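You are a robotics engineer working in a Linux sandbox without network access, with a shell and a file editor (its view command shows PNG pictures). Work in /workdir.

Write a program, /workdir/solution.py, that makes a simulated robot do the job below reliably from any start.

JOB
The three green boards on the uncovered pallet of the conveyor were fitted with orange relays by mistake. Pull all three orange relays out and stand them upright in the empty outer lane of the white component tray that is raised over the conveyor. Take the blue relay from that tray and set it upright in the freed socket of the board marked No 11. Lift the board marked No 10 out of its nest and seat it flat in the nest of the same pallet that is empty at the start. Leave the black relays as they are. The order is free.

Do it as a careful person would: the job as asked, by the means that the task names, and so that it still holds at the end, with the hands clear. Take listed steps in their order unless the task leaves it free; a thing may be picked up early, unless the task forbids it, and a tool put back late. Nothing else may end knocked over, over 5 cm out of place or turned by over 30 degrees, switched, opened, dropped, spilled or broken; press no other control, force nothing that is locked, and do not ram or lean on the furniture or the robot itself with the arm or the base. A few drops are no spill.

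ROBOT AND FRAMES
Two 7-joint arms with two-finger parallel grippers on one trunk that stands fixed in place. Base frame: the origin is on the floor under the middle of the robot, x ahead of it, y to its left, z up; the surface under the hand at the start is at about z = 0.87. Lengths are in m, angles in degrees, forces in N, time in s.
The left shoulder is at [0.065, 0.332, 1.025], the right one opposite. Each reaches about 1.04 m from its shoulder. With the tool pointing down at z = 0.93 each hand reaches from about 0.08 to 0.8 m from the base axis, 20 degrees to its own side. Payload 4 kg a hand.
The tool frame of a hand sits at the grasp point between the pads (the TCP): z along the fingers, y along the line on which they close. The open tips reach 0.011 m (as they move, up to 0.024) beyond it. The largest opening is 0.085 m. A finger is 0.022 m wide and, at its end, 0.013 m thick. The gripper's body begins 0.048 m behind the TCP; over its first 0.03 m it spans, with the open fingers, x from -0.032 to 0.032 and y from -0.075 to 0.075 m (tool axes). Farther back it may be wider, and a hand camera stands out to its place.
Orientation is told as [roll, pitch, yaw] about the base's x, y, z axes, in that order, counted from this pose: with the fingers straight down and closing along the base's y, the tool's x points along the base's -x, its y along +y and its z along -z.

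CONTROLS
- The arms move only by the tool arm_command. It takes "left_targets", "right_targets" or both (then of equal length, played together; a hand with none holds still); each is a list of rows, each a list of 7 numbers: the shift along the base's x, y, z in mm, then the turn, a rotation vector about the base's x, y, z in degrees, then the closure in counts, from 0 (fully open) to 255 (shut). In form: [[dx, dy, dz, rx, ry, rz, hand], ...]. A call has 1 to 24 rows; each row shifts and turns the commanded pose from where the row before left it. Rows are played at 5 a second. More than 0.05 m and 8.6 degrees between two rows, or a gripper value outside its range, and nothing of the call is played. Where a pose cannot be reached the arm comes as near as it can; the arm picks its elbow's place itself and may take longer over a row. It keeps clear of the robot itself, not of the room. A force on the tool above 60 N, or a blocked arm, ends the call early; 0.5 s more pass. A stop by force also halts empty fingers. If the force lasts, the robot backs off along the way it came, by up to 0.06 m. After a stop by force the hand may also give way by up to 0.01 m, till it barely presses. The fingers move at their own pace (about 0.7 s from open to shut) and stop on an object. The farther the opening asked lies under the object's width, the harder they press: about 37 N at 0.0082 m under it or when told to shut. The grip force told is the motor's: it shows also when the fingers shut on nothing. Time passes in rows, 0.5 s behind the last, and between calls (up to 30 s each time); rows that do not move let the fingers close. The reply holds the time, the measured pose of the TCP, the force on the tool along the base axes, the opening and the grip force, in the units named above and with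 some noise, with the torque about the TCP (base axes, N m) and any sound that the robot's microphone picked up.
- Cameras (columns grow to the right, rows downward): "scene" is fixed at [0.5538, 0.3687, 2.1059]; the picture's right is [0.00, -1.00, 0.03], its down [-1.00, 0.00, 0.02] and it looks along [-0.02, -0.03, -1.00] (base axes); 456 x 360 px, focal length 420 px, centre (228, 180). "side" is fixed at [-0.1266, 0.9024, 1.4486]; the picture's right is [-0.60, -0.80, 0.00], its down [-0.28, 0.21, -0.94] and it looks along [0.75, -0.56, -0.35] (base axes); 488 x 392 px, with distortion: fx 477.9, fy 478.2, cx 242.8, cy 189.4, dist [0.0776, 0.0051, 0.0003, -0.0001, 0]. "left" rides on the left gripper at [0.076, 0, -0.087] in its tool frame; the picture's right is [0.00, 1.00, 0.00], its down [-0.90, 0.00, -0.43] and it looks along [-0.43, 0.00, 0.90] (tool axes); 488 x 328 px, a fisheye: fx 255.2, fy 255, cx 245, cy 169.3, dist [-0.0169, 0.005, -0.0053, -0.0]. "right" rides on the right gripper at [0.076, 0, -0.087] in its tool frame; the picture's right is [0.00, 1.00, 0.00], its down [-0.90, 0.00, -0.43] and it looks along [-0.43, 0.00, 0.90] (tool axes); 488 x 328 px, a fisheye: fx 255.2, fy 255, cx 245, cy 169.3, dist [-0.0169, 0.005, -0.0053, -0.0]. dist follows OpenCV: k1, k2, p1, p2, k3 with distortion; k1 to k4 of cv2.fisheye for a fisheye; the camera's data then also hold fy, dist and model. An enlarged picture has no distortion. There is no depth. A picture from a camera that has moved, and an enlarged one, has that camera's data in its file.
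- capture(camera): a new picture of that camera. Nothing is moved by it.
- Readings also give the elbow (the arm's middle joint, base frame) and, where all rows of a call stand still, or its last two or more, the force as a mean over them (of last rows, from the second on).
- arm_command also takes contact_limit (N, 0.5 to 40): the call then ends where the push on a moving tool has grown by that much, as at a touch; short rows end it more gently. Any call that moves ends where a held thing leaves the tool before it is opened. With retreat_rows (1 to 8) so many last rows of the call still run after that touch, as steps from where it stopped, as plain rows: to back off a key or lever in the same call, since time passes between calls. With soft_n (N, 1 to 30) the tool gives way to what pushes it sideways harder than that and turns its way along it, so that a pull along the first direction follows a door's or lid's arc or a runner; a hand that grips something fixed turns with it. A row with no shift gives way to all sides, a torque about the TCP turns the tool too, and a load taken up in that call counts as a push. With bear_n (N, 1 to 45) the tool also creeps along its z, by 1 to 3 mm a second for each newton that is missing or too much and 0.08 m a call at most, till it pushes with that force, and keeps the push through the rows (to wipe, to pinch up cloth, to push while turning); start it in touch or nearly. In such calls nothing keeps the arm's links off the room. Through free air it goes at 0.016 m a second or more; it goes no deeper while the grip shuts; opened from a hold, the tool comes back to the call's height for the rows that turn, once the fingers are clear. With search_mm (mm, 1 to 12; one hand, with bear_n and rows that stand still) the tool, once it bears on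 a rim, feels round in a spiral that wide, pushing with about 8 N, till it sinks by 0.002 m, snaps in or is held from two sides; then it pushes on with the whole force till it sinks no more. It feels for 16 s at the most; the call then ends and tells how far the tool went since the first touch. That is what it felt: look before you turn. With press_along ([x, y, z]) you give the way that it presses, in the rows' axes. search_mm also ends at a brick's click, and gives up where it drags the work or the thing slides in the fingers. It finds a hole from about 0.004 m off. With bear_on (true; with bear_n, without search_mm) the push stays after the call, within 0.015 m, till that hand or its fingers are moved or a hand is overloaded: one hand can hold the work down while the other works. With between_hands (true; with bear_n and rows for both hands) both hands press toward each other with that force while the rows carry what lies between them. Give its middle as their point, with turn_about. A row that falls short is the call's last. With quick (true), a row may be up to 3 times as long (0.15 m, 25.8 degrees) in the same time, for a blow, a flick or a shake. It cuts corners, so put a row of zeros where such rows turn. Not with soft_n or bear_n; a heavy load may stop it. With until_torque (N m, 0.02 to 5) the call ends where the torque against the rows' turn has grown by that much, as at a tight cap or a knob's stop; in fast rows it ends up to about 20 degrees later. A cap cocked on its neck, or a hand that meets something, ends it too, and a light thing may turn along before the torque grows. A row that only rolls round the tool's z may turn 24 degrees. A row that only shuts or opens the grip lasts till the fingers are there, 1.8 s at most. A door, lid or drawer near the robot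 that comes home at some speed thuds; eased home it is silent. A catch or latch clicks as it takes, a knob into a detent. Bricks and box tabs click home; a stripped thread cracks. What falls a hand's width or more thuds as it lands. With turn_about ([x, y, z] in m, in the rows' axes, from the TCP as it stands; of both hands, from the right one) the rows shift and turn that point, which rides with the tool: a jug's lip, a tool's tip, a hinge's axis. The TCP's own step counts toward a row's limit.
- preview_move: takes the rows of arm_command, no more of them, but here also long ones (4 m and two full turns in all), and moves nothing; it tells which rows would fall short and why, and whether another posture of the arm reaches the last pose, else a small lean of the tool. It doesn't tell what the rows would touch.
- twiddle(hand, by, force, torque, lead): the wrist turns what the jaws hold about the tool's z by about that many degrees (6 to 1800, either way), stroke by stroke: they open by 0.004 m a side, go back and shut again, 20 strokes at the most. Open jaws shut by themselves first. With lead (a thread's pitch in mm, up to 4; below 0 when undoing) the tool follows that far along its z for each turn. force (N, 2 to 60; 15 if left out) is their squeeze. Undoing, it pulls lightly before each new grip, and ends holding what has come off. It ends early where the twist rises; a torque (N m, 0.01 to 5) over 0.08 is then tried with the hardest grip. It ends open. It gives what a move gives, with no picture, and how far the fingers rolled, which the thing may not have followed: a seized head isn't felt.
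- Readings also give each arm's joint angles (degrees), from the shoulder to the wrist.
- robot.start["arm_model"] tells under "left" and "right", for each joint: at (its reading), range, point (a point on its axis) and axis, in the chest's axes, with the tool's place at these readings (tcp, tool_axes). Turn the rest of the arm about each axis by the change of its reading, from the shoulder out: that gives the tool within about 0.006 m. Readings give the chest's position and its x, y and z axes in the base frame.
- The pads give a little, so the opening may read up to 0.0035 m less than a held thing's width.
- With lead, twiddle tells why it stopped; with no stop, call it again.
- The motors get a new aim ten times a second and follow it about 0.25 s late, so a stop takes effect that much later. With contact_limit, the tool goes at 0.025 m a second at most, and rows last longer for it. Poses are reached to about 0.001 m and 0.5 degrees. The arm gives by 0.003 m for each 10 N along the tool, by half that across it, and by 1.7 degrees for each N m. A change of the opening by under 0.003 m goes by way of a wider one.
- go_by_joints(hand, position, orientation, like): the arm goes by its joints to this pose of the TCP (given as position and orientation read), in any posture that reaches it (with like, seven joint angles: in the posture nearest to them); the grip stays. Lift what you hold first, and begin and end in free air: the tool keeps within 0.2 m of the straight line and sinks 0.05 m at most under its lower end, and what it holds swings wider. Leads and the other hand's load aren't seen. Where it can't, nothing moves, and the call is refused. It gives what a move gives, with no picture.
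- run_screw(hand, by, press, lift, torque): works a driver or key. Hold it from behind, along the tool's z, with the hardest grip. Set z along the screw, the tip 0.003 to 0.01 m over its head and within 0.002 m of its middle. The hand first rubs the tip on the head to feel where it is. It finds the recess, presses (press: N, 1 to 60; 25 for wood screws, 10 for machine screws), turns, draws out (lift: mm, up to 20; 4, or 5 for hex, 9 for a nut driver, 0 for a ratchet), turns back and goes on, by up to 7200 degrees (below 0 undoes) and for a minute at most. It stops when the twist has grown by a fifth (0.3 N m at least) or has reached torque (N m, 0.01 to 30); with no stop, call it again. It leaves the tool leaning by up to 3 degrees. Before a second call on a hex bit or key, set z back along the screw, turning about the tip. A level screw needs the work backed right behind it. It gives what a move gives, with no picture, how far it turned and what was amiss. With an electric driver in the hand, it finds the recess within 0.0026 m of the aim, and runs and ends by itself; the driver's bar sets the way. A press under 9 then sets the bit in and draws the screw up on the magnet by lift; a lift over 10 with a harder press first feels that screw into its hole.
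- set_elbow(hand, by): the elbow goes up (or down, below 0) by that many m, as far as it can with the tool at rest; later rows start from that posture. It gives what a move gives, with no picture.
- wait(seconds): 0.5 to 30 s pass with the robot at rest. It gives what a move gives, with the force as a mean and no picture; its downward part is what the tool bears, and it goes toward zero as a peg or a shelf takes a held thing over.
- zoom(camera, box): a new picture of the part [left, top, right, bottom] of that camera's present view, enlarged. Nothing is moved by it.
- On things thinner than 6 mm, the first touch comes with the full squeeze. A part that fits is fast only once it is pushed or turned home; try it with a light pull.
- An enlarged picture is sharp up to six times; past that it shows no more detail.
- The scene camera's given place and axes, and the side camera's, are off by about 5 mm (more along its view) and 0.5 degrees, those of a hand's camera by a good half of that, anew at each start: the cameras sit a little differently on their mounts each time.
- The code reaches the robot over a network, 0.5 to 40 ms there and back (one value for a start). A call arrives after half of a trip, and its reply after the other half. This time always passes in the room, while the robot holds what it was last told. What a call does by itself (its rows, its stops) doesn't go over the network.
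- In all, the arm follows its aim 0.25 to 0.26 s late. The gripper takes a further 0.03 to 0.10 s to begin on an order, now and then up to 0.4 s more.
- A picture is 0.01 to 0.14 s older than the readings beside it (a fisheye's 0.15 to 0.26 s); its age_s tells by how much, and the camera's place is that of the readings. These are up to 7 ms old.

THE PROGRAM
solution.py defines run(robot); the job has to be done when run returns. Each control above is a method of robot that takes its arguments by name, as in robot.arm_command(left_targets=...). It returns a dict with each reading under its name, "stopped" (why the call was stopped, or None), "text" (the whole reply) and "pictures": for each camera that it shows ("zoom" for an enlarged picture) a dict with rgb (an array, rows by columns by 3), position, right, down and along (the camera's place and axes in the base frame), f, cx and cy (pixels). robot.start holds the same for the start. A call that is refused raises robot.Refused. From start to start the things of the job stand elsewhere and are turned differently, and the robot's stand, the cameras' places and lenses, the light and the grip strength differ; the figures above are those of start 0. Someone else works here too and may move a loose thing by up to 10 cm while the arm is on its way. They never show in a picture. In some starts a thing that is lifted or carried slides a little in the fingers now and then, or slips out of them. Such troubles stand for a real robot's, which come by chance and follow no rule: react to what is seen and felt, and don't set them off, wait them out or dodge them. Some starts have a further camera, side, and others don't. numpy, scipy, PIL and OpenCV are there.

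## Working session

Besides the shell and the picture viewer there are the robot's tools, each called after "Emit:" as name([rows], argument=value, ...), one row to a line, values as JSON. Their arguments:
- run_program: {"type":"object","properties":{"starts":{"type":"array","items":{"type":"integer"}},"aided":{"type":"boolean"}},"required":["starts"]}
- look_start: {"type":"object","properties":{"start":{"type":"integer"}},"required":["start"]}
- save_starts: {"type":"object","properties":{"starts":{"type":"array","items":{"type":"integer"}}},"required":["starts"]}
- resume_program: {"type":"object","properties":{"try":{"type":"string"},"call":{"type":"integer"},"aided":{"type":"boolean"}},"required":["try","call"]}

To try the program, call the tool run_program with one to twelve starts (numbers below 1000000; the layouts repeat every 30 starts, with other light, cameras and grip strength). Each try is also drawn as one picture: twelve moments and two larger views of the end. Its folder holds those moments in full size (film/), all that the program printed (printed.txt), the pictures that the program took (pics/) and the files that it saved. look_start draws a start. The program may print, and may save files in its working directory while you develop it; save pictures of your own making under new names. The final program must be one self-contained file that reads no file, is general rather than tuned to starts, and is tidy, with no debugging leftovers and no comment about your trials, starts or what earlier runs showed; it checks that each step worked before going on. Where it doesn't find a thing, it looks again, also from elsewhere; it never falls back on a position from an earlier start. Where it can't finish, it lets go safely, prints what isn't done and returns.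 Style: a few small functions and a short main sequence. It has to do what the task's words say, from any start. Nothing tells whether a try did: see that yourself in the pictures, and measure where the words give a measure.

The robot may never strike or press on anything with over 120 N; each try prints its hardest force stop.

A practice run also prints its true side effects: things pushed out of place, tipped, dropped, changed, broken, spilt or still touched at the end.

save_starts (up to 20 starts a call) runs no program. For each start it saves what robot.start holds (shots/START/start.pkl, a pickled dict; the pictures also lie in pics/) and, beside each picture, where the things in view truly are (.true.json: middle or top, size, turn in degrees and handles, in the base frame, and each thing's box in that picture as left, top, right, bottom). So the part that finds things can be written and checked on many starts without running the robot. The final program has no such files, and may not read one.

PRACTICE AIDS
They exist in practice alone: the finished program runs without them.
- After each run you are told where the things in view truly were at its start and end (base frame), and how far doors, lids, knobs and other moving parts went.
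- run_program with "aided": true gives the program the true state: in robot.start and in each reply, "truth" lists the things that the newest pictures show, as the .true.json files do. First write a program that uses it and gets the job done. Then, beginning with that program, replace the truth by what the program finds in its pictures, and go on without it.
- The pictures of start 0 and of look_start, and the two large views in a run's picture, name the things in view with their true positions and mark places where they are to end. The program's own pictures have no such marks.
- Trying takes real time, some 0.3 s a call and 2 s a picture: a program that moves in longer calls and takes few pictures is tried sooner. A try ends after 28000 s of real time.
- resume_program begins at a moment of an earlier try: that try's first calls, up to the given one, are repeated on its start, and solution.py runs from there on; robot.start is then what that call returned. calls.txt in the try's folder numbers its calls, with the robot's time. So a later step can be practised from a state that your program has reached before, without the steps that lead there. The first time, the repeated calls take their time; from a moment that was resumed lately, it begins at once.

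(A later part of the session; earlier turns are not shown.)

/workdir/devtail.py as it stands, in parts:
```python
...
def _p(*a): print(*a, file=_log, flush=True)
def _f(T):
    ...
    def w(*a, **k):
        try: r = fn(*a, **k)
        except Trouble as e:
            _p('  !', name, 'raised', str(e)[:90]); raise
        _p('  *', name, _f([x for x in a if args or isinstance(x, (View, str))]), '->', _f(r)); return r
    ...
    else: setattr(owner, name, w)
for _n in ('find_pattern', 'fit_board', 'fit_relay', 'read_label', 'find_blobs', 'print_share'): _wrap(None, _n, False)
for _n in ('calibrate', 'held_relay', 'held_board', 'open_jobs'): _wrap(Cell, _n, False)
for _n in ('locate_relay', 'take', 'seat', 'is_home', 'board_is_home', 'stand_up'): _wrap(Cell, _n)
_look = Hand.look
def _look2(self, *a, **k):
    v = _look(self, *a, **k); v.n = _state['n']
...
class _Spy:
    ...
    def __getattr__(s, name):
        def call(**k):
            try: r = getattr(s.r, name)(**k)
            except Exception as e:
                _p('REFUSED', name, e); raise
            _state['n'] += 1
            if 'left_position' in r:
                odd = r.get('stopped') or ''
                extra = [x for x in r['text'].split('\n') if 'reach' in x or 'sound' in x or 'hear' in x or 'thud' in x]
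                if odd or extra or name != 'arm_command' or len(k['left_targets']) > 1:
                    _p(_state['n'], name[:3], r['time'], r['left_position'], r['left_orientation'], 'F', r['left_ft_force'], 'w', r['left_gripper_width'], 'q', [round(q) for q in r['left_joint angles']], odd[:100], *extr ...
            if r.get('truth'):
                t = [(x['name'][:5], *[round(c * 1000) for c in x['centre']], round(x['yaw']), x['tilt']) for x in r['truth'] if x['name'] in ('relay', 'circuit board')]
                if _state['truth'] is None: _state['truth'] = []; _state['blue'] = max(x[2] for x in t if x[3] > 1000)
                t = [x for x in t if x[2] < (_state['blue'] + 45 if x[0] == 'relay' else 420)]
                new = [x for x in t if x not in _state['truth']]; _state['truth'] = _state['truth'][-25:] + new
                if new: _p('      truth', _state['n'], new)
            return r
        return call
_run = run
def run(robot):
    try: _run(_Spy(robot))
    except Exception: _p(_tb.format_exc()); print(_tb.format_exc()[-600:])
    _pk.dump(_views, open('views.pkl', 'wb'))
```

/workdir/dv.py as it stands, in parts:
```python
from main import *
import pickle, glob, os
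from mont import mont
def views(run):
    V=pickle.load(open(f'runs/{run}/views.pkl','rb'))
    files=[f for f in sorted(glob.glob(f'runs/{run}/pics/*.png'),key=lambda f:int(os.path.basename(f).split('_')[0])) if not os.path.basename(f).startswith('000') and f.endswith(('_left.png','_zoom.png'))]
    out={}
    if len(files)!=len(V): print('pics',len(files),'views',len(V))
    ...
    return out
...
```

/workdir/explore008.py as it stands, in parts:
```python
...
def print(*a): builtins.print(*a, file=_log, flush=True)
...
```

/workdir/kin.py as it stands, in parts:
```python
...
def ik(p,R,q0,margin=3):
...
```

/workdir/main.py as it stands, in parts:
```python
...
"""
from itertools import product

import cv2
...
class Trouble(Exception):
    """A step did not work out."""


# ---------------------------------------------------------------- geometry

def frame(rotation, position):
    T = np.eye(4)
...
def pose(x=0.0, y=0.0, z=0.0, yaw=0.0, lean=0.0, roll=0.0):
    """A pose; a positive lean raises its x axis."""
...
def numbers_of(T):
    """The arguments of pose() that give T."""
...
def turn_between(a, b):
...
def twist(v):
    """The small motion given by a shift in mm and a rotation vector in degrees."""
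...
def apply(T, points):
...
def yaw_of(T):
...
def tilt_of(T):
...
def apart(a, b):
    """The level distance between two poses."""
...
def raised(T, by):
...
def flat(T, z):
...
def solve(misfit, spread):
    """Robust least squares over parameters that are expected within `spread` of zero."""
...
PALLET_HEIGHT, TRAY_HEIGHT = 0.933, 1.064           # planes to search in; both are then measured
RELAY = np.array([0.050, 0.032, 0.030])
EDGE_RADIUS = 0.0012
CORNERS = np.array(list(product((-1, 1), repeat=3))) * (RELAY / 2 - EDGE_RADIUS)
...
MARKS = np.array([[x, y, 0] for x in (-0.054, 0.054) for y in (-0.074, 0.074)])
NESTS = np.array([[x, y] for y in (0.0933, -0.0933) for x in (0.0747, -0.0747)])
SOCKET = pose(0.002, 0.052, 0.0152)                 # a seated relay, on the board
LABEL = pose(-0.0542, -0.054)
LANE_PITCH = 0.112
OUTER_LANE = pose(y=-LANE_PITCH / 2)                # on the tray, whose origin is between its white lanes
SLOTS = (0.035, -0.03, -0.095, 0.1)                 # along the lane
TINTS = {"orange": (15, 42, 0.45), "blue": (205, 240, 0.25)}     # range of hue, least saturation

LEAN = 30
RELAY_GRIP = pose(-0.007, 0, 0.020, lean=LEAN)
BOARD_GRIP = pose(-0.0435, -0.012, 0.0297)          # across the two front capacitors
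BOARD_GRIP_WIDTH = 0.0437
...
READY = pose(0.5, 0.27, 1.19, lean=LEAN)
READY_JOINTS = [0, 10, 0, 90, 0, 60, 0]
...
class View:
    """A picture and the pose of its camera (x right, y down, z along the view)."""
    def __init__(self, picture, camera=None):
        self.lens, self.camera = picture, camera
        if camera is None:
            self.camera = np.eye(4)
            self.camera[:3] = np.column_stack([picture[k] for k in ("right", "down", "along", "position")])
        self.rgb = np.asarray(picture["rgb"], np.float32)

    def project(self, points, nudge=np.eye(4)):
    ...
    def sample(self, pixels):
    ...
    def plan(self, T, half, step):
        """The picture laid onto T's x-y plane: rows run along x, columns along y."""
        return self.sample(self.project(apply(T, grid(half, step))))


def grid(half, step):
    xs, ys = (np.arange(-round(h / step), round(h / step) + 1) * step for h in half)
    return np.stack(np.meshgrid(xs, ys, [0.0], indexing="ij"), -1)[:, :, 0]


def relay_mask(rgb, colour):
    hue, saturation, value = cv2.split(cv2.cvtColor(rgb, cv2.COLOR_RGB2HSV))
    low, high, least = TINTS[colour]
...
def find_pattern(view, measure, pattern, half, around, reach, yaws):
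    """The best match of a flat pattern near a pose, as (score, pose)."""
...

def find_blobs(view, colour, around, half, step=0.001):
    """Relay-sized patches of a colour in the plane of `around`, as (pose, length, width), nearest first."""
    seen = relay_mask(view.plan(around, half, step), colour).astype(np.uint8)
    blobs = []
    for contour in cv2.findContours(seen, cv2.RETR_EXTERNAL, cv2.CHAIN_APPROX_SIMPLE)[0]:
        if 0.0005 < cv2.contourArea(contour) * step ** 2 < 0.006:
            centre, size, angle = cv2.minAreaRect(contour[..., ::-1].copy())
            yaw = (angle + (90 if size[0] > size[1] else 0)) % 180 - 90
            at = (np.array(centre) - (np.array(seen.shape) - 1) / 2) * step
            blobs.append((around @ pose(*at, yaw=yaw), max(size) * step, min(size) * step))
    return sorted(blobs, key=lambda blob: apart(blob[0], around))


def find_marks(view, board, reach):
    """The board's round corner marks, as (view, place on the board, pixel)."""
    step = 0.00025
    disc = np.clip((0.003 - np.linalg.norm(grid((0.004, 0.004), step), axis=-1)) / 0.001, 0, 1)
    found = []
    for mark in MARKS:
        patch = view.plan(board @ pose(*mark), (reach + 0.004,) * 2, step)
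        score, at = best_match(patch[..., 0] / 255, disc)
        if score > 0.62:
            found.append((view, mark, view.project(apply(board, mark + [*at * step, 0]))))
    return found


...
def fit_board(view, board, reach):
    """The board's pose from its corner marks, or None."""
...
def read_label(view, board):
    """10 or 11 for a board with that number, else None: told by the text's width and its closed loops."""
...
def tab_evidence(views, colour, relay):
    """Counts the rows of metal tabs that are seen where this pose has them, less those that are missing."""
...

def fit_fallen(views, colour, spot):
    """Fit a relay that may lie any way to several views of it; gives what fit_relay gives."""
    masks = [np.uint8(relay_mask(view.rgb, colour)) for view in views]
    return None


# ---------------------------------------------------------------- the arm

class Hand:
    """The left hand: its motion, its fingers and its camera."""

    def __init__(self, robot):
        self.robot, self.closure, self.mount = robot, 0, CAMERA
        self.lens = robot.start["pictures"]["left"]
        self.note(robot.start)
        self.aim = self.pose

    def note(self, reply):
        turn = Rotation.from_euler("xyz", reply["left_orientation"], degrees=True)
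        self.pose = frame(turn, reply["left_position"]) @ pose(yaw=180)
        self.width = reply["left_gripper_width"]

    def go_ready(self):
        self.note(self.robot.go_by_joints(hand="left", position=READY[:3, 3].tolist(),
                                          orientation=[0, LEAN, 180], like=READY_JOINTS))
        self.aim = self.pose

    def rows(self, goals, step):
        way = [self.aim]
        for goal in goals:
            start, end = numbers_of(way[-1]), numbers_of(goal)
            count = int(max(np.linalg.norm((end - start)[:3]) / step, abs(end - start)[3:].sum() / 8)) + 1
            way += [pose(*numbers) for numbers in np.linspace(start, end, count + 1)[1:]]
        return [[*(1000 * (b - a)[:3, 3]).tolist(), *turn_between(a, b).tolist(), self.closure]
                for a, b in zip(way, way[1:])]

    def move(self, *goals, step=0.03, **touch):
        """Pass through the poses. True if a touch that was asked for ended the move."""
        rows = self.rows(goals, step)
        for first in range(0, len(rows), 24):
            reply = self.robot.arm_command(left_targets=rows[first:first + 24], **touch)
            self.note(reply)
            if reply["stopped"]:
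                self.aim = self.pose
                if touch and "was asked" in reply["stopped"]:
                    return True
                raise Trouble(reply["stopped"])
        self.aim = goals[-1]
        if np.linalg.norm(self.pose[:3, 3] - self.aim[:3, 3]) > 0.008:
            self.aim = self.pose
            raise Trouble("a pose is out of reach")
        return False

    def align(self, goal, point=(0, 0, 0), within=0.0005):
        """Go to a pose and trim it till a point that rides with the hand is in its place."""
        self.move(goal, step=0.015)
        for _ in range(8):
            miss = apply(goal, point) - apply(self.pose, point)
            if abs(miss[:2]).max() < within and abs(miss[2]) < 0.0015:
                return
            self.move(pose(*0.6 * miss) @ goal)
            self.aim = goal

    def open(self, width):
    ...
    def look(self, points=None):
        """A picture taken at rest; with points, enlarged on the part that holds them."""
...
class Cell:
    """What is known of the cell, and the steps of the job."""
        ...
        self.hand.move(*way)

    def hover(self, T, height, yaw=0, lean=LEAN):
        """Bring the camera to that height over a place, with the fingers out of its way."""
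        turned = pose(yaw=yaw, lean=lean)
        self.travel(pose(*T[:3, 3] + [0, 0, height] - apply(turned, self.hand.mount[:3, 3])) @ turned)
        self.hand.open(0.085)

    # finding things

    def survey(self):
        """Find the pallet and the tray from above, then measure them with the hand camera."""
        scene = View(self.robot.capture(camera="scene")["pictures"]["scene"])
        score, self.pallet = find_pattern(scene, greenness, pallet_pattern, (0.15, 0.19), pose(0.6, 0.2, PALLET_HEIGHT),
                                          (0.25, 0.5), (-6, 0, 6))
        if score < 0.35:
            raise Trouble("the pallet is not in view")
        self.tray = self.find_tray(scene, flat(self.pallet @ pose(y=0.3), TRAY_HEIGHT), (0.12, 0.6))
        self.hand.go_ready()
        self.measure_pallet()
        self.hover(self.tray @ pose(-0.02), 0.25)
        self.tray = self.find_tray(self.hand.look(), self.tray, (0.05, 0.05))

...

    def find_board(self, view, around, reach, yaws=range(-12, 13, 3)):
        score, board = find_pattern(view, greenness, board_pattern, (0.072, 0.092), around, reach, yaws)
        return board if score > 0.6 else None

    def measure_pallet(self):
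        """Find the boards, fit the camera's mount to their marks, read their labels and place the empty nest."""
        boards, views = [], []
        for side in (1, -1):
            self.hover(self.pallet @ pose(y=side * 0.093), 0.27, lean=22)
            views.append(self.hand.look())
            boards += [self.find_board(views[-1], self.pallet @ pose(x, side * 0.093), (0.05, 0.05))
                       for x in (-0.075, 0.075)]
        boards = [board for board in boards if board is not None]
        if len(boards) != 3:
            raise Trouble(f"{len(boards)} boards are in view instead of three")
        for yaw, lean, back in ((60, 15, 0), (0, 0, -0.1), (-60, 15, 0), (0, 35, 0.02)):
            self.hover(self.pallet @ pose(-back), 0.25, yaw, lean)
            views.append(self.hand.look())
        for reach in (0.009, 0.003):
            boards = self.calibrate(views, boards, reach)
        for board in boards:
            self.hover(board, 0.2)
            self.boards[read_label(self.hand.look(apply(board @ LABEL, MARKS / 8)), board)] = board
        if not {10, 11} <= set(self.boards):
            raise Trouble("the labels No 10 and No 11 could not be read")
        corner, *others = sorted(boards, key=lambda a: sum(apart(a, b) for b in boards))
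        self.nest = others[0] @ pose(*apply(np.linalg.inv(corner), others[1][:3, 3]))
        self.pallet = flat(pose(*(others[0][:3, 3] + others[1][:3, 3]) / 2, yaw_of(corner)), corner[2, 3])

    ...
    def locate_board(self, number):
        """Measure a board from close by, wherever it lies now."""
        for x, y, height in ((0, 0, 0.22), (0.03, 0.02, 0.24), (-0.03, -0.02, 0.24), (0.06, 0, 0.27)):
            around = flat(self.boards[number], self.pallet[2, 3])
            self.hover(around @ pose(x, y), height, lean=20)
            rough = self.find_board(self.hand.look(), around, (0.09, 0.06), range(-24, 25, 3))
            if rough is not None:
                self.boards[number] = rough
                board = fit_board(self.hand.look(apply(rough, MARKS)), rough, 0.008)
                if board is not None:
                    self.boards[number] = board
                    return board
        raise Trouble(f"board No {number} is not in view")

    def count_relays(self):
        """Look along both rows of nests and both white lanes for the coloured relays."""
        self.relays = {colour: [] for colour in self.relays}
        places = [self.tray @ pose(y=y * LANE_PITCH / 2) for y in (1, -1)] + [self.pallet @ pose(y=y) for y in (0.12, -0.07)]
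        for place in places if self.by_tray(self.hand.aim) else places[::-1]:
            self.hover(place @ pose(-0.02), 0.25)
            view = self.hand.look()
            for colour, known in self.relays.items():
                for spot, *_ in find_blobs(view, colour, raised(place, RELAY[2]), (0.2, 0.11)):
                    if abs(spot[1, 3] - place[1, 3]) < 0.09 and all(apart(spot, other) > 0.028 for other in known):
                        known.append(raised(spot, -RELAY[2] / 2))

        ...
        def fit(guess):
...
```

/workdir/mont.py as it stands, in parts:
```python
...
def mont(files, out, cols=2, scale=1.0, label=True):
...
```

```bash
cd /workdir && python3 - <<'EOF'
from kin import *
def ori2(yaw,lean): return (Rot.from_euler('xyz',[0,lean,180+yaw],degrees=True)).as_matrix()
for p in [(0.677,0.684,1.164),(0.69,0.684,1.164),(0.70,0.684,1.164),(0.544,0.796,1.164),(0.6,0.796,1.164),(0.644,0.796,1.164),(0.644,0.796,1.15),(0.644,0.796,1.10),(0.57,0.79,1.19),(0.55,0.79,1.19),(0.6,0.74,1.16),(0.6,0.66,1.16)]:
    out=[]
    for yaw,lean in ((0,30),(0,40),(25,30),(25,40),(90,30),(90,40),(90,15),(90,0)):
        q,e=ik(np.array(p),ori2(yaw,lean),np.array([-40,40,10,40,-20,80,40.-yaw]),0.2)
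        out.append('%5s'%(int(q[3]) if e<0.5 else '-%d'%e))
    print(p,*out)
EOF
```

```text
(0.677, 0.684, 1.164)    30    51    41    61   -21    -2   -49   -76
(0.69, 0.684, 1.164)    24    48    36    58   -28   -10   -56   -83
(0.7, 0.684, 1.164)    18    45    32    55   -33   -15   -61   -88
(0.544, 0.796, 1.164)    35    51    50    67    33    50   -16   -53
(0.6, 0.796, 1.164)    14    41    37    57    -6    30   -42   -77
(0.644, 0.796, 1.164)   -12    29    20    48   -28    -6   -63   -97
(0.644, 0.796, 1.15)    -7    33    27    51   -23    -1   -58   -92
(0.644, 0.796, 1.1)    23    44    41    60    -6    28   -40   -74
(0.57, 0.79, 1.19)    19    42    39    59     2    36   -37   -73
(0.55, 0.79, 1.19)    26    46    44    62    22    43   -28   -64
(0.6, 0.74, 1.16)    39    56    51    68    23    42   -22   -55
(0.6, 0.66, 1.16)    57    70    64    78    38    50    -1   -30
```

```bash
cd /workdir && python3 - <<'EOF'
s=open('main.py').read()
def sub(a,b,new):
    global s
    i=s.index(a); j=s.index(b,i) if b else len(s)
    s=s[:i]+new+s[j:]
def rep(a,b):
    global s
    assert s.count(a)==1,(s.count(a),a)
    s=s.replace(a,b)
rep("from itertools import product\n","from contextlib import suppress\nfrom itertools import product\n")
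rep('''    """A step did not work out."""
''','''    """A step did not work out."""


class OutOfReach(Trouble):
    """The arm fell short of a pose."""
''')
rep("EDGE_RADIUS = 0.0012","EDGE_RADIUS = 0.0011")
rep("SLOTS = (0.035, -0.03, -0.095, 0.1)                 # along the lane\n","SLOTS = [OUTER_LANE @ pose(x, 0, RELAY[2] / 2) for x in (0.033, -0.037, -0.107)]\nCOUNTS = {\"orange\": 3, \"blue\": 1}\n")
rep("RELAY_GRIP = pose(-0.007, 0, 0.020, lean=LEAN)\n","")
rep('''        return self.sample(self.project(apply(T, grid(half, step))))
''','''        return self.sample(self.project(apply(T, grid(half, step))))

    def without(self, relays, growth):
        """Paint over relays that are known, so that they are not taken for another."""
        for relay in relays:
            if between(self.camera, relay)[2, 3] > 0.05:
                pixels = np.int32(self.project(apply(relay, CORNERS * growth)))
                cv2.fillConvexPoly(self.rgb, cv2.convexHull(pixels), (128, 128, 128))
        return self
''')
rep('self.rgb = np.asarray(picture["rgb"], np.float32)','self.rgb = np.array(picture["rgb"], np.float32, order="C")')
sub("def find_blobs(","def find_marks(",'''def find_blobs(view, colour, around, half, step=0.001):
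    """The poses of relay-sized patches of a colour in the plane of `around`, nearest first."""
    seen = np.uint8(relay_mask(view.plan(around, half, step), colour))
    blobs = []
    for contour in cv2.findContours(seen, cv2.RETR_EXTERNAL, cv2.CHAIN_APPROX_SIMPLE)[0]:
        if 0.0004 < cv2.contourArea(contour) * step ** 2 < 0.008:
            centre, size, angle = cv2.minAreaRect(contour[..., ::-1].copy())
            yaw = (angle + (90 if size[0] > size[1] else 0)) % 180 - 90
            at = (np.array(centre) - (np.array(seen.shape) - 1) / 2) * step
            blobs.append(around @ pose(*at, yaw=yaw))
    return sorted(blobs, key=lambda blob: apart(blob, around))


''')
sub("def fit_fallen(","# ---------------------------------------------------------------- the arm",'''def fit_upright(view, colour, relay):
    """The pose of a relay that stands about where it is thought to, or None."""
    share, relay = fit_relay([view], colour, relay, [9, 9, 9, 3, 3, 9])
    tabs = [tab_evidence([view], colour, relay @ pose(roll=roll)) for roll in (0, 90, 180, 270)]
    return relay if share > 0.7 and tilt_of(relay) < 6 and np.argmax(tabs) == 0 else None


def fit_fallen(views, colour, spot):
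    """The pose of a relay that may lie any way, from several views of it, or None."""
    ways = np.array([f(np.radians(np.arange(0, 360, 20))) for f in (np.cos, np.sin)])
    extents = {}
    for view in views:
        contours = cv2.findContours(np.uint8(relay_mask(view.rgb, colour)), cv2.RETR_EXTERNAL, cv2.CHAIN_APPROX_SIMPLE)[0]
        if contours and cv2.contourArea(patch := max(contours, key=cv2.contourArea)) > 2000:
            extents[view] = (patch[:, 0] @ ways).max(0)
    if len(extents) < 2:
        return None

    def misfit(relay):
        return np.ravel([(view.project(apply(relay, CORNERS * 1.04)) @ ways).max(0) - extent
                         for view, extent in extents.items()]) / 4
    starts = [spot @ frame(turn, 0) for turn in Rotation.random(16, random_state=0)]
    rough = min((start @ twist(solve(lambda x: misfit(start @ twist(x)), [50] * 3 + [90] * 3)) for start in starts),
                key=lambda relay: abs(misfit(relay)).sum())
    fits = [fit_relay(extents, colour, rough @ pose(roll=roll), [9] * 6) for roll in (0, 90, 180, 270)]
    share, relay = max(fits, key=lambda fit: tab_evidence(views, colour, fit[1]) + 3 * fit[0])
    return relay if share > 0.25 else None


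# ---------------------------------------------------------------- holding a relay

def relay_grips(relay):
    """Ways to hold a relay from above, as (hand pose, the relay's axis that the fingers close along)."""
    for axis, sign, lean in product(range(3), (1, -1), (LEAN, 40, 15, 0, -10)):
        x, y, z = sign * relay[:3, axis]
        across = pose(*relay[:3, 3], yaw=np.degrees(np.arctan2(-x, y)), roll=np.degrees(np.arcsin(z)))
        if abs(z) < 0.6 and abs(yaw_of(across)) < 135:
            yield across @ pose(z=0.008) @ pose(lean=lean) @ pose(z=0.014), axis


def upright_lean(held):
    """The hand's lean at which the relay that it holds is most nearly upright."""
    return np.degrees(np.arctan2(held[0, 2], held[2, 2]))


def can_place(held):
    """Is a relay held across its width, at a lean that lets the hand stand it anywhere?"""
    return abs(held[1, 1]) > 0.9 and 20 < upright_lean(held) < 45


def righted(held):
    """The held relay over the origin, on its lowest edge, turned as far toward upright as the wrist allows."""
    lean = np.clip(upright_lean(held), -25, 55)
    relay = pose(yaw=-90 if lean > 5 else 90, lean=lean) @ held
    relay[:3, 3] = 0
    return raised(relay, EDGE_RADIUS - apply(relay, CORNERS)[:, 2].min())


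def grip_cost(grip, relay):
    held, (yaw, lean, roll) = between(grip, relay), numbers_of(grip)[3:]
    return (0 if can_place(held) else 30 + tilt_of(righted(held))) + abs(roll) + 0.1 * abs(yaw) + 0.2 * abs(lean - 28)


''')
sub("    def go_ready(self):","    def align(",'''    def go_ready(self):
        try:
            self.note(self.robot.go_by_joints(hand="left", position=READY[:3, 3].tolist(),
                                              orientation=[0, LEAN, 180], like=READY_JOINTS))
        except self.robot.Refused as refusal:
            raise Trouble(refusal)
        self.aim = self.pose

    def rows(self, goals, step, turn=8):
        way = [self.aim]
        for goal in goals:
            start, end = numbers_of(way[-1]), numbers_of(goal)
            count = int(max(np.linalg.norm((end - start)[:3]) / step, abs(end - start)[3:].sum() / turn)) + 1
            way += [pose(*numbers) for numbers in np.linspace(start, end, count + 1)[1:]]
        return [[*(1000 * (b - a)[:3, 3]).tolist(), *turn_between(a, b).tolist(), self.closure]
                for a, b in zip(way, way[1:])]

    def reaches(self, *goals):
        return "fall short" not in self.robot.preview_move(left_targets=self.rows(goals, 0.2, 30))["text"]

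    def move(self, *goals, step=0.03, **touch):
        """Pass through the poses. True if a touch that was asked for ended the move."""
        rows = self.rows(goals, step)
        for first in range(0, len(rows), 24):
            reply = self.robot.arm_command(left_targets=rows[first:first + 24], **touch)
            self.note(reply)
            if reply["stopped"] or "out of reach" in reply["text"]:
                self.aim = self.pose
                if touch and "was asked" in reply["text"]:
                    return True
                raise Trouble(reply["stopped"]) if reply["stopped"] else OutOfReach("a pose is out of reach")
        self.aim = goals[-1]
        return False

''')
sub("    def __init__(self, robot):\n        self.robot, self.hand = robot, Hand(robot)","    # finding things",'''    def __init__(self, robot):
        self.robot, self.hand = robot, Hand(robot)
        self.pallet = self.tray = self.nest = None
        self.boards = {}
        self.board_placed = False
        self.placed = []                                # (colour, pose) of the relays that stand right
        self.loose = []                                 # (colour, rough pose) of the others
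        self.bad_grips = []

    # getting about

    def by_tray(self, T):
        return T[1, 3] > self.tray[1, 3] - 0.27

    def over(self, T, clearance=0.09):
        """The pose raised, if need be, to a clearance over the pallet or the tray."""
        return raised(T, max(0, (self.tray if self.by_tray(T) else self.pallet)[2, 3] + clearance - T[2, 3]))

    def way_to(self, goal, clearance=0.09):
        """Up, across and down to a pose, clear of the pallet's parts and the tray's handle."""
        here = self.hand.aim
        way = [self.over(here, clearance), self.over(goal, clearance), goal]
        if self.by_tray(here) != self.by_tray(goal):
            way.insert(1, pose(max(0.57, (here[0, 3] + goal[0, 3]) / 2), self.tray[1, 3] - 0.27,
                               self.tray[2, 3] + 0.1, lean=LEAN))
        return way

    def hover(self, T, height, yaw=0, lean=LEAN):
        """Bring the camera to that height over a place, or near it, with the fingers out of its way."""
        turned = pose(yaw=yaw, lean=lean)
        goal = pose(*T[:3, 3] + [0, 0, height] - apply(turned, self.hand.mount[:3, 3])) @ turned
        with suppress(OutOfReach):
            self.hand.move(*self.way_to(self.over(goal, 0.065), 0.08))
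        self.hand.open(0.085)

''')
sub("        for board in boards:\n            self.hover(board, 0.2)","        corner, *others",'''        numbers = []
        for board in boards:
            self.hover(board @ LABEL @ pose(0.035), 0.18)
            numbers.append(read_label(self.hand.look(apply(board @ LABEL, MARKS / 6)), board))
        if set(numbers) != {None, 10, 11}:
            raise Trouble("the labels No 10 and No 11 could not be read")
        self.boards = dict(zip(numbers, boards))
''')
sub("    def count_relays(self):","",'''    def known_relays(self):
        return [relay for _, relay in self.placed + self.loose]

    def missing(self):
        """The colour of each relay that is not accounted for."""
        known = [colour for colour, _ in self.placed + self.loose]
        return [colour for colour, count in COUNTS.items() for _ in range(count - known.count(colour))]

    def find_relays(self):
        """Look over the pallet, the conveyor beside it and the white lanes; again from elsewhere if need be."""
        places = [self.pallet @ pose(y=y) for y in (-0.07, 0.12, 0.27)]
        places += [self.tray @ pose(y=y * LANE_PITCH / 2) for y in (-1, 1)]
        for x, place in product((-0.04, 0.04), places):
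            if self.missing():
                self.hover(place @ pose(x), 0.24)
                view = self.hand.look().without(self.known_relays(), 1.5)
                for colour in set(self.missing()):
                    self.loose += [(colour, raised(blob, -RELAY[2] / 2))
                                   for blob in find_blobs(view, colour, raised(place, RELAY[2]), (0.23, 0.17))
                                   if np.all(abs(between(place, blob)[:2, 3]) < (0.2, 0.13))]

    def look_at_relay(self, spot, growth):
        view = self.hand.look(apply(spot, CORNERS * growth))
        return view.without([other for other in self.known_relays() if apart(other, spot) > 0.02], 1.2)

    def locate_relay(self, colour, spot):
        """Measure the relay that is nearest to a spot: from straight above, and from around if it has fallen."""
        for _ in range(4):
            top = flat(spot, spot[2, 3] + RELAY[2] / 2)
            self.hover(top, 0.17)
            blobs = find_blobs(self.hand.look().without(self.known_relays(), 1.2), colour, top, (0.14, 0.12))
            if not blobs:
                raise Trouble("it is not where it was")
            spot = raised(blobs[0], -RELAY[2] / 2)
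            if apart(spot, top) < 0.008:
                break
        views = [self.look_at_relay(spot, 1.3)]
        relay = fit_upright(views[0], colour, spot)
        if relay is None:
            for x, y in ((-0.05, 0.07), (-0.06, -0.06), (0.04, -0.07)):
                self.hover(pose(x, y) @ spot, 0.185, lean=25)
                views.append(self.look_at_relay(pose(*spot[:3, 3]), (1.7, 2.7, 2.5)))
            relay = fit_fallen(views, colour, spot)
        if relay is None:
            raise Trouble("it cannot be told how it lies")
        return relay

    # handling things

    def take(self, grip, opening, width):
        """Come down on a thing, square to the closing line, and close the fingers on it."""
        hand = self.hand
        near = grip @ pose(lean=-numbers_of(grip)[4]) @ pose(z=0.03) @ pose(lean=numbers_of(grip)[4])
        hand.move(*self.way_to(self.over(near, 0.075), 0.075))
        hand.open(opening)
        hand.align(hand.aim, within=0.0007)
        touched = hand.move(near, grip, step=0.005, contact_limit=5)
        if touched and hand.pose[2, 3] > grip[2, 3] + 0.007:
            self.bad_grips.append(grip)
            raise Trouble("the fingers touched something on the way down")
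        hand.open(0)
        if abs(hand.width - width) > 0.004:
            self.bad_grips.append(grip)
            hand.open(opening)
            raise Trouble("the grip missed")

    def carry(self, thing, goal, fit, opening, clearance):
        """Bring the held thing from its pose to the goal and let go. If that fails, put it back."""
        hand, source, width = self.hand, self.hand.aim, self.hand.width
        held = between(hand.pose, thing)
        try:
            hand.move(raised(source, 0.024), step=0.008)
            hand.move(*self.way_to(raised(goal, 0.025) @ np.linalg.inv(held), clearance))
            self.seat(held, goal, fit, width)
        except Trouble:
            if hand.width > width - 0.008:
                with suppress(Trouble):
                    hand.move(*self.way_to(raised(source, 0.03), clearance))
                hand.move(raised(hand.aim, -0.3), step=0.005, contact_limit=4)
            raise
        finally:
            hand.open(opening)
            hand.move(raised(hand.aim, 0.04), step=0.015)

    def seat(self, held, goal, fit, width):
        """Lower the held thing till it touches; `fit` refines its pose, as it may slide in the fingers."""
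        hand = self.hand

        def measured():
            thing = fit(hand.pose @ held)
            if hand.width < width - 0.008:
                raise Trouble("it slipped out of the fingers")
            return held if thing is None else between(hand.pose, thing)
        for _ in range(5):
            held = measured()
            hand.align(raised(goal, 0.01) @ np.linalg.inv(held), held[:3, 3], within=0.0004)
            touched = hand.move(raised(hand.aim, -0.015), step=0.0015, contact_limit=4)
            held = measured()
            if touched and (hand.pose @ held)[2, 3] - goal[2, 3] < 0.0022:
                return
            hand.move(raised(hand.aim, 0.01), step=0.005)
        raise Trouble("it does not seat")

    def choose_grip(self, relay):
        """The best way to hold a relay that is in reach and has not failed already."""
        for grip, axis in sorted(relay_grips(relay), key=lambda way: grip_cost(way[0], relay)):
            failed = any(apart(grip, bad) < 0.012 and np.linalg.norm(turn_between(grip, bad)) < 20
                         for bad in self.bad_grips)
            if not failed and self.hand.reaches(self.over(grip), grip):
                return grip, axis
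        raise Trouble("no grip is left to try")

    def fit_held(self, colour, guess):
        """A held relay's pose, or None. It can slide over the pads and turn about the closing line."""
        closing = abs(between(guess, self.hand.pose)[:3, 1])
        spread = np.r_[9 - 6 * closing, 0.5 + 8.5 * closing]
        share, relay = fit_relay([self.hand.look(apply(guess, CORNERS * 1.3))], colour, guess, spread, self.hand.pose)
        return relay if share > 0.25 else None

    # the steps of the job

    def socket(self):
        return flat(self.boards[11], self.pallet[2, 3]) @ SOCKET

    def is_home(self, colour, relay):
        homes, within = ([self.socket()], 0.003) if colour == "blue" else ([self.tray @ s for s in SLOTS], 0.008)
        return any(np.all(abs(off[:3, 3]) < (within, within, 0.0035)) and abs(off[1, 0]) < 25 * within
                   for off in (between(home, relay) for home in homes)) and tilt_of(relay) < 4

    def free_home(self, colour):
        if colour == "blue":
            self.locate_board(11)
        for home in [self.socket()] if colour == "blue" else [self.tray @ slot for slot in SLOTS]:
            if all(apart(home, other) > 0.058 for other in self.known_relays()):
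                return home
        raise Trouble("its place is not free")

    def spare_place(self):
        """The floor of the nest that is empty now, where a fallen relay is stood up."""
        empty = max(NESTS, key=lambda nest: min(apart(self.pallet @ pose(*nest), b) for b in self.boards.values()))
        return self.pallet @ pose(*empty + [-0.015 * np.sign(empty[0]), 0.015], -0.002)

    def move_relay(self, colour, spot):
        """Bring a relay home; one that can't be held the right way goes by way of the empty nest."""
        home = self.free_home(colour)
        for _ in range(6):
            relay = self.locate_relay(colour, spot)
            if self.is_home(colour, relay):
                self.placed.append((colour, relay))
                return
            grip, axis = self.choose_grip(relay)
            held = between(grip, relay)
            if can_place(held):
                spot = home @ pose(yaw=0 if held[0, 0] > 0 else 180)
            else:
                spot = self.spare_place() @ righted(held)
            self.take(grip, RELAY[axis] + 0.015, RELAY[axis])
            self.carry(relay, spot, lambda guess: self.fit_held(colour, guess), RELAY[axis] + 0.015, 0.09)
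        raise Trouble("it does not stand right")

    def board_is_home(self):
        off = between(self.nest, self.locate_board(10))
        self.board_placed = bool(np.all(abs(off[:3, 3]) < [0.003, 0.003, 0.0015]) and tilt_of(off) < 1.2)
        return self.board_placed

    def move_board(self):
        for _ in range(4):
            if self.board_is_home():
                return
            board = self.boards[10]
            if any(min(apart(other, board), apart(other, self.nest)) < 0.09 for other in self.known_relays()):
                raise Trouble("a relay is in the way")
            self.take(board @ BOARD_GRIP, 0.0585, BOARD_GRIP_WIDTH)
            try:
                self.carry(board, self.nest, lambda guess: fit_board(self.hand.look(), guess, 0.008), 0.0585, 0.05)
            finally:
                self.boards[10] = self.hand.pose @ np.linalg.inv(BOARD_GRIP)
        raise Trouble("it does not lie flat")

    def still_home(self, colour, relay):
        self.hover(relay, 0.185)
        share, relay = fit_relay([self.look_at_relay(relay, 1.3)], colour, relay, [9, 9, 9, 3, 3, 9])
        return share > 0.5 and self.is_home(colour, relay)

    def take_stock(self):
        """Check the relays that were placed and find the others, the one that frees No 11 before the blue."""
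        def rank(colour, spot):
            waits = any(apart(spot, board @ SOCKET) < 0.02 for number, board in self.boards.items() if number != 11)
            return 1 if colour == "blue" else 2 * waits
        self.loose = []
        self.placed = [entry for entry in self.placed if self.still_home(*entry)]
        self.find_relays()
        self.loose.sort(key=lambda entry: rank(*entry))

    def left_to_do(self):
        jobs = [f"place {'the' if COUNTS[colour] == 1 else 'an'} {colour} relay"
                for colour in [colour for colour, _ in self.loose] + self.missing()]
        return jobs + ([] if self.board_placed else ["seat board No 10 in the empty nest"])


def work(cell, setbacks):
    """One pass over what is left; True if there was nothing more to try. Setbacks are kept by place."""
    def worth_trying(spot):
        return sum(apart(spot, other) < 0.02 for other in setbacks) < 5
    cell.take_stock()
    jobs = [entry for entry in cell.loose if worth_trying(entry[1])]
    for entry in jobs:
        setbacks.append(entry[1])
        cell.loose = [other for other in cell.loose if other is not entry]
        cell.move_relay(*entry)
    if not cell.board_placed and worth_trying(cell.boards[10]):
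        setbacks.append(cell.boards[10])
        cell.move_board()
        return False
    return not jobs


def run(robot):
    cell, setbacks = Cell(robot), []
    for _ in range(20):
        try:
            if not cell.boards:
                cell.survey()
            if work(cell, setbacks):
                break
        except Trouble as trouble:
            print("Setback:", trouble)
    if cell.tray is not None:
        with suppress(Trouble):
            cell.hand.move(*cell.way_to(READY))
    for job in cell.left_to_do():
        print("Not done:", job)
''')
open('main.py','w').write(s)
t=open('devtail.py').read()
t=t.replace("('find_pattern', 'fit_board', 'fit_relay', 'read_label', 'find_blobs', 'print_share')","('find_pattern', 'fit_board', 'fit_upright', 'fit_fallen', 'read_label', 'find_blobs')")
t=t.replace("('calibrate', 'held_relay', 'held_board', 'open_jobs')","('calibrate', 'fit_held', 'take_stock', 'choose_grip', 'still_home')")
t=t.replace("'board_is_home', 'stand_up')","'board_is_home')")
t=t.replace("_look = Hand.look\n","""_fr = fit_relay
def fit_relay(*a, **k):
    r = _fr(*a, **k); _state['share'] = r[0]; _p('    share %.2f' % r[0], _f(r[1])); return r
_look = Hand.look
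""")
open('devtail.py','w').write(t)
EOF
cat > t_fall.py <<'EOF'
from dv import *
import time
np.set_printoptions(suppress=True)
V=views('013_start1')
ks=[int(l.split()[1]) for l in open('runs/013_start1/log.txt') if l.startswith('shot')]
T=[pose(.524,.113,.948),pose(.658,.090,.947,roll=-90),pose(.656,.087,.946,roll=180),pose(.657,.084,.947,roll=90),pose(.657,.079,.946,roll=180)]
def f(T): return None if T is None else np.round(numbers_of(T)*[1000,1000,1000,1,1,1],1)
for i,t in enumerate(T):
    vs=[V[k] for k in ks[5*i:5*i+5]]
    spot=pose(*t[:3,3]+[.003,-.002,0])
    t0=time.time(); r=fit_fallen([vs[j] for j in (0,2,3)],'orange',raised(spot,0.03))
    print(i,f(fit_upright(vs[0],'orange',spot)),f(r),round(time.time()-t0,1))
    for g,a in sorted(relay_grips(r),key=lambda w:grip_cost(w[0],r))[:3]: print('     ',a,f(g),round(grip_cost(g,r)),f(righted(between(g,r))))
EOF
python3 t_fall.py
```

```text
0 [524.  113.1 947.5  -0.1  -0.7   0.2] [524.3 113.1 947.4  -0.1   0.5   0. ] 1.9
      1 [517.3 113.1 967.5  -0.1  30.    0.1] 0 [  0.   0.  15. -90.  -0.   0.]
      1 [515.3 113.1 966.1  -0.1  40.    0.1] 2 [  0.   0.  15. -90.  -0.   0.]
      1 [520.7 113.1 968.9  -0.1  15.    0. ] 33 [  0.   0.  15. -90.  -0.   0.]
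1 None [657.8  90.7 946.4 179.7  -0.1  89.4] 1.8
      0 [657.8  99.7 965.1 -90.4  40.    0.2] 66 [ 0.   0.  19.9 -0.  -0.  24.4]
      0 [657.7  93.2 968.2  89.7 -10.   -0.1] 71 [ 0.   0.  19.9 -0.   0.  24.4]
      0 [657.8  97.7 966.5 -90.4  30.    0.1] 74 [ 0.   0.  21.  -0.  -0.  34.4]
2 None [ 656.1   87.3  945.4   -0.2   -0.  -179.3] 2.1
      1 [647.1  87.1 964.2  -0.9  40.    1. ] 148 [   0.     0.    28.6   90.   -65.  -180. ]
      1 [658.5  87.  967.2  -0.1 -10.    0.8] 153 [  0.    0.   28.6 -90.   65.  180. ]
      0 [656.1  96.3 964.2 -90.2  40.   -0.1] 156 [   0.     0.    20.4  180.    -0.  -114.3]
3 None [657.4  84.5 946.4 179.7  -0.3 -89.9] 2.3
      0 [657.3  75.5 965.2  89.9  40.   -0.3] 67 [  0.    0.   20.  180.   -0.  -24.9]
      0 [657.3  82.1 968.2 -90.3 -10.    0.3] 72 [  0.    0.   20.  180.    0.  -24.9]
      0 [657.3  77.5 966.6  89.8  30.   -0.3] 75 [  0.    0.   21.  180.   -0.  -34.9]
4 None [657.2  78.7 945.3   0.2  -0.  179.2] 1.9
      1 [648.2  78.9 964.    0.8  40.   -1. ] 148 [  0.    0.   28.6  90.  -65.  180. ]
      1 [659.6  79.  967.1   0.1 -10.   -0.8] 153 [  0.    0.   28.6 -90.   65.  180. ]
      0 [657.2  69.7 964.   90.2  40.    0. ] 156 [  0.    0.   20.4  -0.   -0.  114.2]
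```

```bash
cd /workdir && python3 -c "
import cv2
from mont import mont
a=cv2.imread('shots/1/pics/000_scene.png'); import glob
print(glob.glob('shots/1/pics/*.png'))
b=cv2.imread('shots/0/pics/000_side.png')
mont([cv2.resize(a,None,fx=1.6,fy=1.6,interpolation=cv2.INTER_CUBIC),cv2.resize(b,(730,576),interpolation=cv2.INTER_CUBIC)],'v/m1.png',2,1.0)
"
```

```text
['shots/1/pics/000_scene.png', 'shots/1/pics/000_left.png', 'shots/1/pics/000_right.png', 'shots/1/pics/000_side.png']
```

View /workdir/v/m1.png

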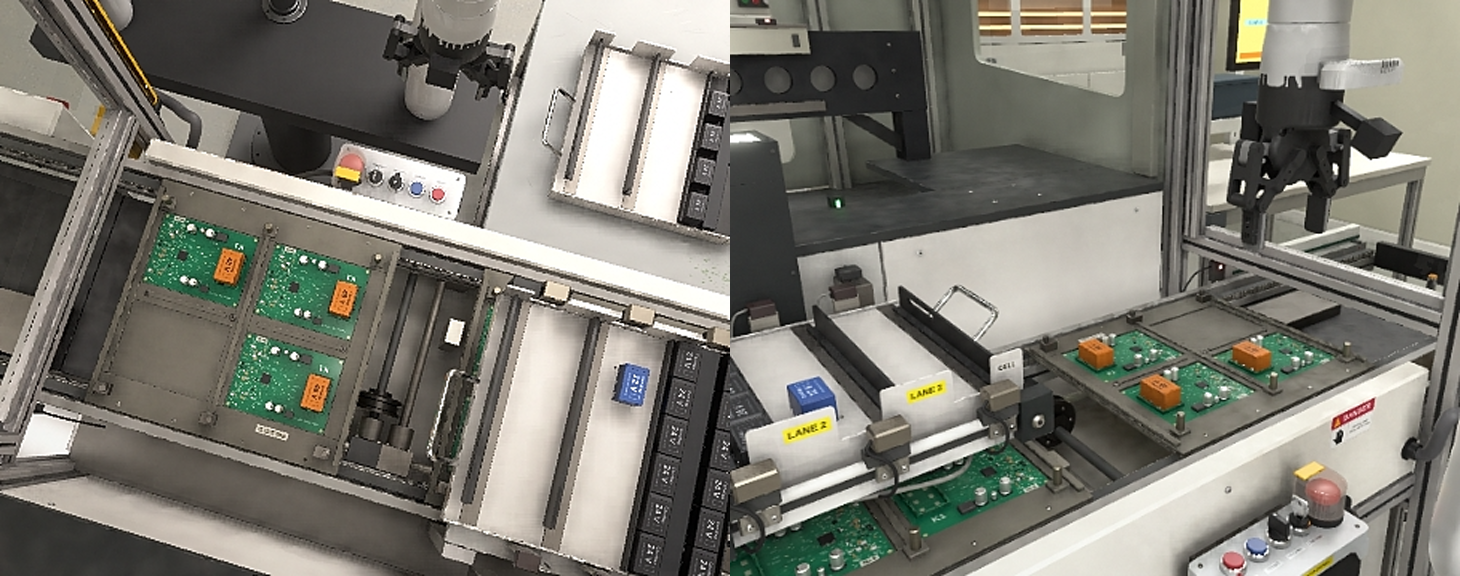

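```bash
cd /workdir && cat > ed.py <<'EOF'
class Ed:
    def __init__(s,f): s.f=f; s.s=open(f).read()
    def sub(s,a,b,new):
        assert s.s.count(a)==1,(s.s.count(a),a)
        i=s.s.index(a); j=s.s.index(b,i) if b else len(s.s)
        s.s=s.s[:i]+new+s.s[j:]
    def rep(s,a,b):
        assert s.s.count(a)==1,(s.s.count(a),a)
        s.s=s.s.replace(a,b)
    def save(s): open(s.f,'w').write(s.s)
EOF
python3 - <<'EOF'
from ed import Ed
e=Ed('main.py')
e.sub("def grip_cost(","# ---------------------------------------------------------------- the arm",'''def grip_cost(grip, relay):
    held, (yaw, lean, roll) = between(grip, relay), numbers_of(grip)[3:]
    detour = 0 if can_place(held) else 45 + tilt_of(righted(held)) - 15 * abs(held[1, 0])
    return detour + abs(roll) + 0.1 * abs(yaw) + 0.2 * abs(lean - LEAN)


''')
e.rep('''    def go_ready(self):
        try:''','''    def go_ready(self):
        self.move(raised(self.aim, max(0, READY[2, 3] - self.aim[2, 3])))
        try:''')
e.rep('''        goal = pose(*T[:3, 3] + [0, 0, height] - apply(turned, self.hand.mount[:3, 3])) @ turned
''','''        goal = pose(*T[:3, 3] + [*self.viewpoint, height] - apply(turned, self.hand.mount[:3, 3])) @ turned
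        goal[1, 3] = max(goal[1, 3], self.pallet[1, 3] - SIDE_ROOM)
''')
e.rep('''        self.bad_grips = []
''','''        self.bad_grips = []
        self.viewpoint = (0, 0)                         # shifts the camera, to look from elsewhere
''')
e.rep("LANE_PITCH = 0.112\n","SIDE_ROOM = 0.2                                     # right of the pallet's middle; beyond is the cell's wall\nLANE_PITCH = 0.112\n")
e.rep('''            if not failed and self.hand.reaches(self.over(grip), grip):''','''            clear = apply(grip, [0, 0, 0.25])[1] > self.pallet[1, 3] - SIDE_ROOM
            if clear and not failed and self.hand.reaches(self.over(grip), grip):''')
e.sub("    def survey(self):","    def find_board(",'''    def overviews(self):
        yield View(self.robot.capture(camera="scene")["pictures"]["scene"])
        self.hand.go_ready()
        for y in (0, 0.25):
            self.hand.move(pose(0.05, y, 0.03) @ READY)
            yield self.hand.look()

    def survey(self):
        """Find the pallet and the tray from above, then measure them with the hand camera."""
        pallet = tray = None
        for view in self.overviews():
            pallet = find_pallet(view) if pallet is None else pallet
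            if pallet is not None:
                tray = find_tray(view, flat(pallet @ pose(y=0.3), TRAY_HEIGHT), (0.12, 0.6))
                if tray is not None:
                    break
        else:
            raise Trouble("the pallet or the tray is not in view")
        self.pallet, self.tray = pallet, tray
        self.hand.go_ready()
        self.hover(tray @ pose(-0.02), 0.25)
        tray = find_tray(self.hand.look(), tray, (0.05, 0.05))
        if tray is None:
            raise Trouble("the tray is not in view")
        self.tray = tray
        self.measure_pallet()

''')
e.sub("    def find_board(","    def measure_pallet(","")
e.rep("def find_blobs(",'''def find_pallet(view):
    score, pallet = find_pattern(view, greenness, pallet_pattern, (0.15, 0.19), pose(0.6, 0.2, PALLET_HEIGHT),
                                 (0.25, 0.5), (-6, 0, 6))
    return pallet if score > 0.45 else None


def find_tray(view, around, reach):
    score, tray = find_pattern(view, whiteness, tray_pattern, (0.19, 0.125), around, reach, range(-6, 7, 2))
    return tray if score > 0.4 else None


def find_board(view, around, reach, turn=12):
    score, board = find_pattern(view, greenness, board_pattern, (0.072, 0.092), around, reach, range(-turn, turn + 1, 3))
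    return board if score > 0.6 else None


def find_blobs(''')
e.s=e.s.replace("self.find_board(","find_board(").replace("(0.09, 0.06), range(-24, 25, 3))","(0.09, 0.06), 24)")
e.rep("        self.boards = dict(zip(numbers, boards))\n","        self.boards = dict(zip(numbers, boards))\n")
e.sub("    def move_board(self):","    def still_home(",'''    def move_board(self):
        board = self.boards[10]
        if any(min(apart(other, board), apart(other, self.nest)) < 0.09 for other in self.known_relays()):
            raise Trouble("a relay is in the way of board No 10")
        self.take(board @ BOARD_GRIP, 0.0585, BOARD_GRIP_WIDTH)
        try:
            self.carry(board, self.nest, lambda guess: fit_board(self.hand.look(), guess, 0.008), 0.0585, 0.05)
        finally:
            self.boards[10] = self.hand.pose @ np.linalg.inv(BOARD_GRIP)

''')
e.sub("def work(cell, setbacks):","",'''def work(cell, tries):
    """One pass over what is left to do; True if there was nothing more to try."""
    def may_try(spot):
        tries.append(spot)
        return sum(apart(spot, other) < 0.02 for other in tries) <= 5
    cell.take_stock()
    finished = True
    for entry in cell.loose:
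        if may_try(entry[1]):
            cell.loose, finished = [other for other in cell.loose if other is not entry], False
            cell.move_relay(*entry)
    if not cell.board_is_home() and may_try(cell.boards[10]):
        cell.move_board()
        return False
    return finished


def run(robot):
    cell, tries = Cell(robot), []
    for viewpoint in 4 * [(0.02, 0.015), (-0.02, -0.015), (0, 0), (0.02, -0.015), (-0.02, 0.015)]:
        try:
            if not cell.boards:
                cell.survey()
            if work(cell, tries):
                break
        except Trouble as trouble:
            print("Setback:", trouble)
            cell.viewpoint = viewpoint
    if cell.tray is not None:
        with suppress(Trouble):
            cell.hand.move(*cell.way_to(READY))
    for job in cell.left_to_do():
        print("Not done:", job)
''')
e.save()
e=Ed('devtail.py')
e.rep('''            try: r = getattr(s.r, name)(**k)
''','''            rows = k.get('left_targets') if name == 'arm_command' else None
            drop = (DROPS and rows and len(rows) >= 5 and rows[0][6] == 255 and _state.get('w', 0) > 0.02 and len(k) == 1
                    and _state.setdefault('drops', 0) < DROPS and _rng.random() < 0.6)
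            try:
                if drop:
                    _state['drops'] += 1; i = int(_rng.integers(0, len(rows) - 1))
                    s.r.arm_command(left_targets=rows[:i] + [x[:6] + [20] for x in rows[i:i + 2]]); _state['n'] += 1
                    r = dict(s.r.arm_command(left_targets=[[0] * 6 + [255]])); r['stopped'] = 'INJECTED drop in row %d of %d' % (i, len(rows))
                else: r = getattr(s.r, name)(**k)
                if 'left_gripper_width' in r: _state['w'] = r['left_gripper_width']
''')
e.rep("_run = run\ndef run(robot):\n","_run = run\nDROPS = 0\ndef run(robot):\n    global _rng; _rng = np.random.default_rng(int(np.asarray(robot.start['pictures']['left']['rgb']).sum()))\n")
e.save()
EOF
cat > build.sh <<'EOF'
#!/bin/bash
# build.sh [drops]
cd /workdir; cat main.py devtail.py | sed "s/^DROPS = 0/DROPS = ${1:-0}/" > solution.py; python3 -c "import solution" && rm -f log.txt && echo built
EOF
cat > brief.py <<'EOF'
import sys,re
for run in sys.argv[1:]:
    print('==',run)
    for l in open(f'runs/{run}/log.txt'):
        if re.search(r'raised|INJECT|left the tool|stopped in|REFUSED|Traceback|Error|fit_fallen|choose_grip|out of reach',l) and 'was asked' not in l:
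            print(re.sub(r" F \[.*?\]| q \[.*?\]","",l.rstrip())[:190])
EOF
chmod +x build.sh; ./build.sh 0; python3 t_fall.py | head -12; python3 -m pyflakes main.py 2>/dev/null
```

```text
built
0 [524.  113.1 947.5  -0.1  -0.7   0.2] [524.3 113.1 947.4  -0.1   0.5   0. ] 3.0
      1 [517.3 113.1 967.5  -0.1  30.    0.1] 0 [  0.   0.  15. -90.  -0.   0.]
      1 [515.3 113.1 966.1  -0.1  40.    0.1] 2 [  0.   0.  15. -90.  -0.   0.]
      0 [524.1 106.1 967.5  90.2  30.   -0.5] 40 [  0.   0.  15. 180.  -0.   0.]
1 None [657.8  90.7 946.4 179.7  -0.1  89.4] 2.5
      0 [657.8  99.7 965.1 -90.4  40.    0.2] 66 [ 0.   0.  19.9 -0.  -0.  24.4]
      0 [657.7  93.2 968.2  89.7 -10.   -0.1] 71 [ 0.   0.  19.9 -0.   0.  24.4]
      0 [657.8  97.7 966.5 -90.4  30.    0.1] 74 [ 0.   0.  21.  -0.  -0.  34.4]
2 None [ 656.1   87.3  945.4   -0.2   -0.  -179.3] 3.0
      0 [656.1  96.3 964.2 -90.2  40.   -0.1] 155 [   0.     0.    20.4  180.    -0.  -114.3]
      0 [656.   78.3 964.2  89.7  40.    0.1] 157 [  0.    0.   20.6   0.   -0.  115.7]
      0 [656.1  89.7 967.2  89.8 -10.    0. ] 161 [   0.     0.    20.4 -180.    -0.  -114.3]
```

```bash
cd /workdir && python3 - <<'EOF'
from ed import Ed
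e=Ed('main.py')
e.rep('''        self.hand.go_ready()
        self.hover(tray @ pose(-0.02), 0.25)''','''        self.hand.go_ready()
        self.measure_pallet()
        self.hover(tray @ pose(-0.02), 0.25)''')
e.rep('''        self.tray = tray
        self.measure_pallet()
''','''        self.tray, self.surveyed = tray, True
''')
e.rep("        self.board_placed = False\n","        self.surveyed = self.board_placed = False\n")
e.rep("if not cell.boards:","if not cell.surveyed:")
e.save()
EOF
./build.sh 0
```

```text
built
```

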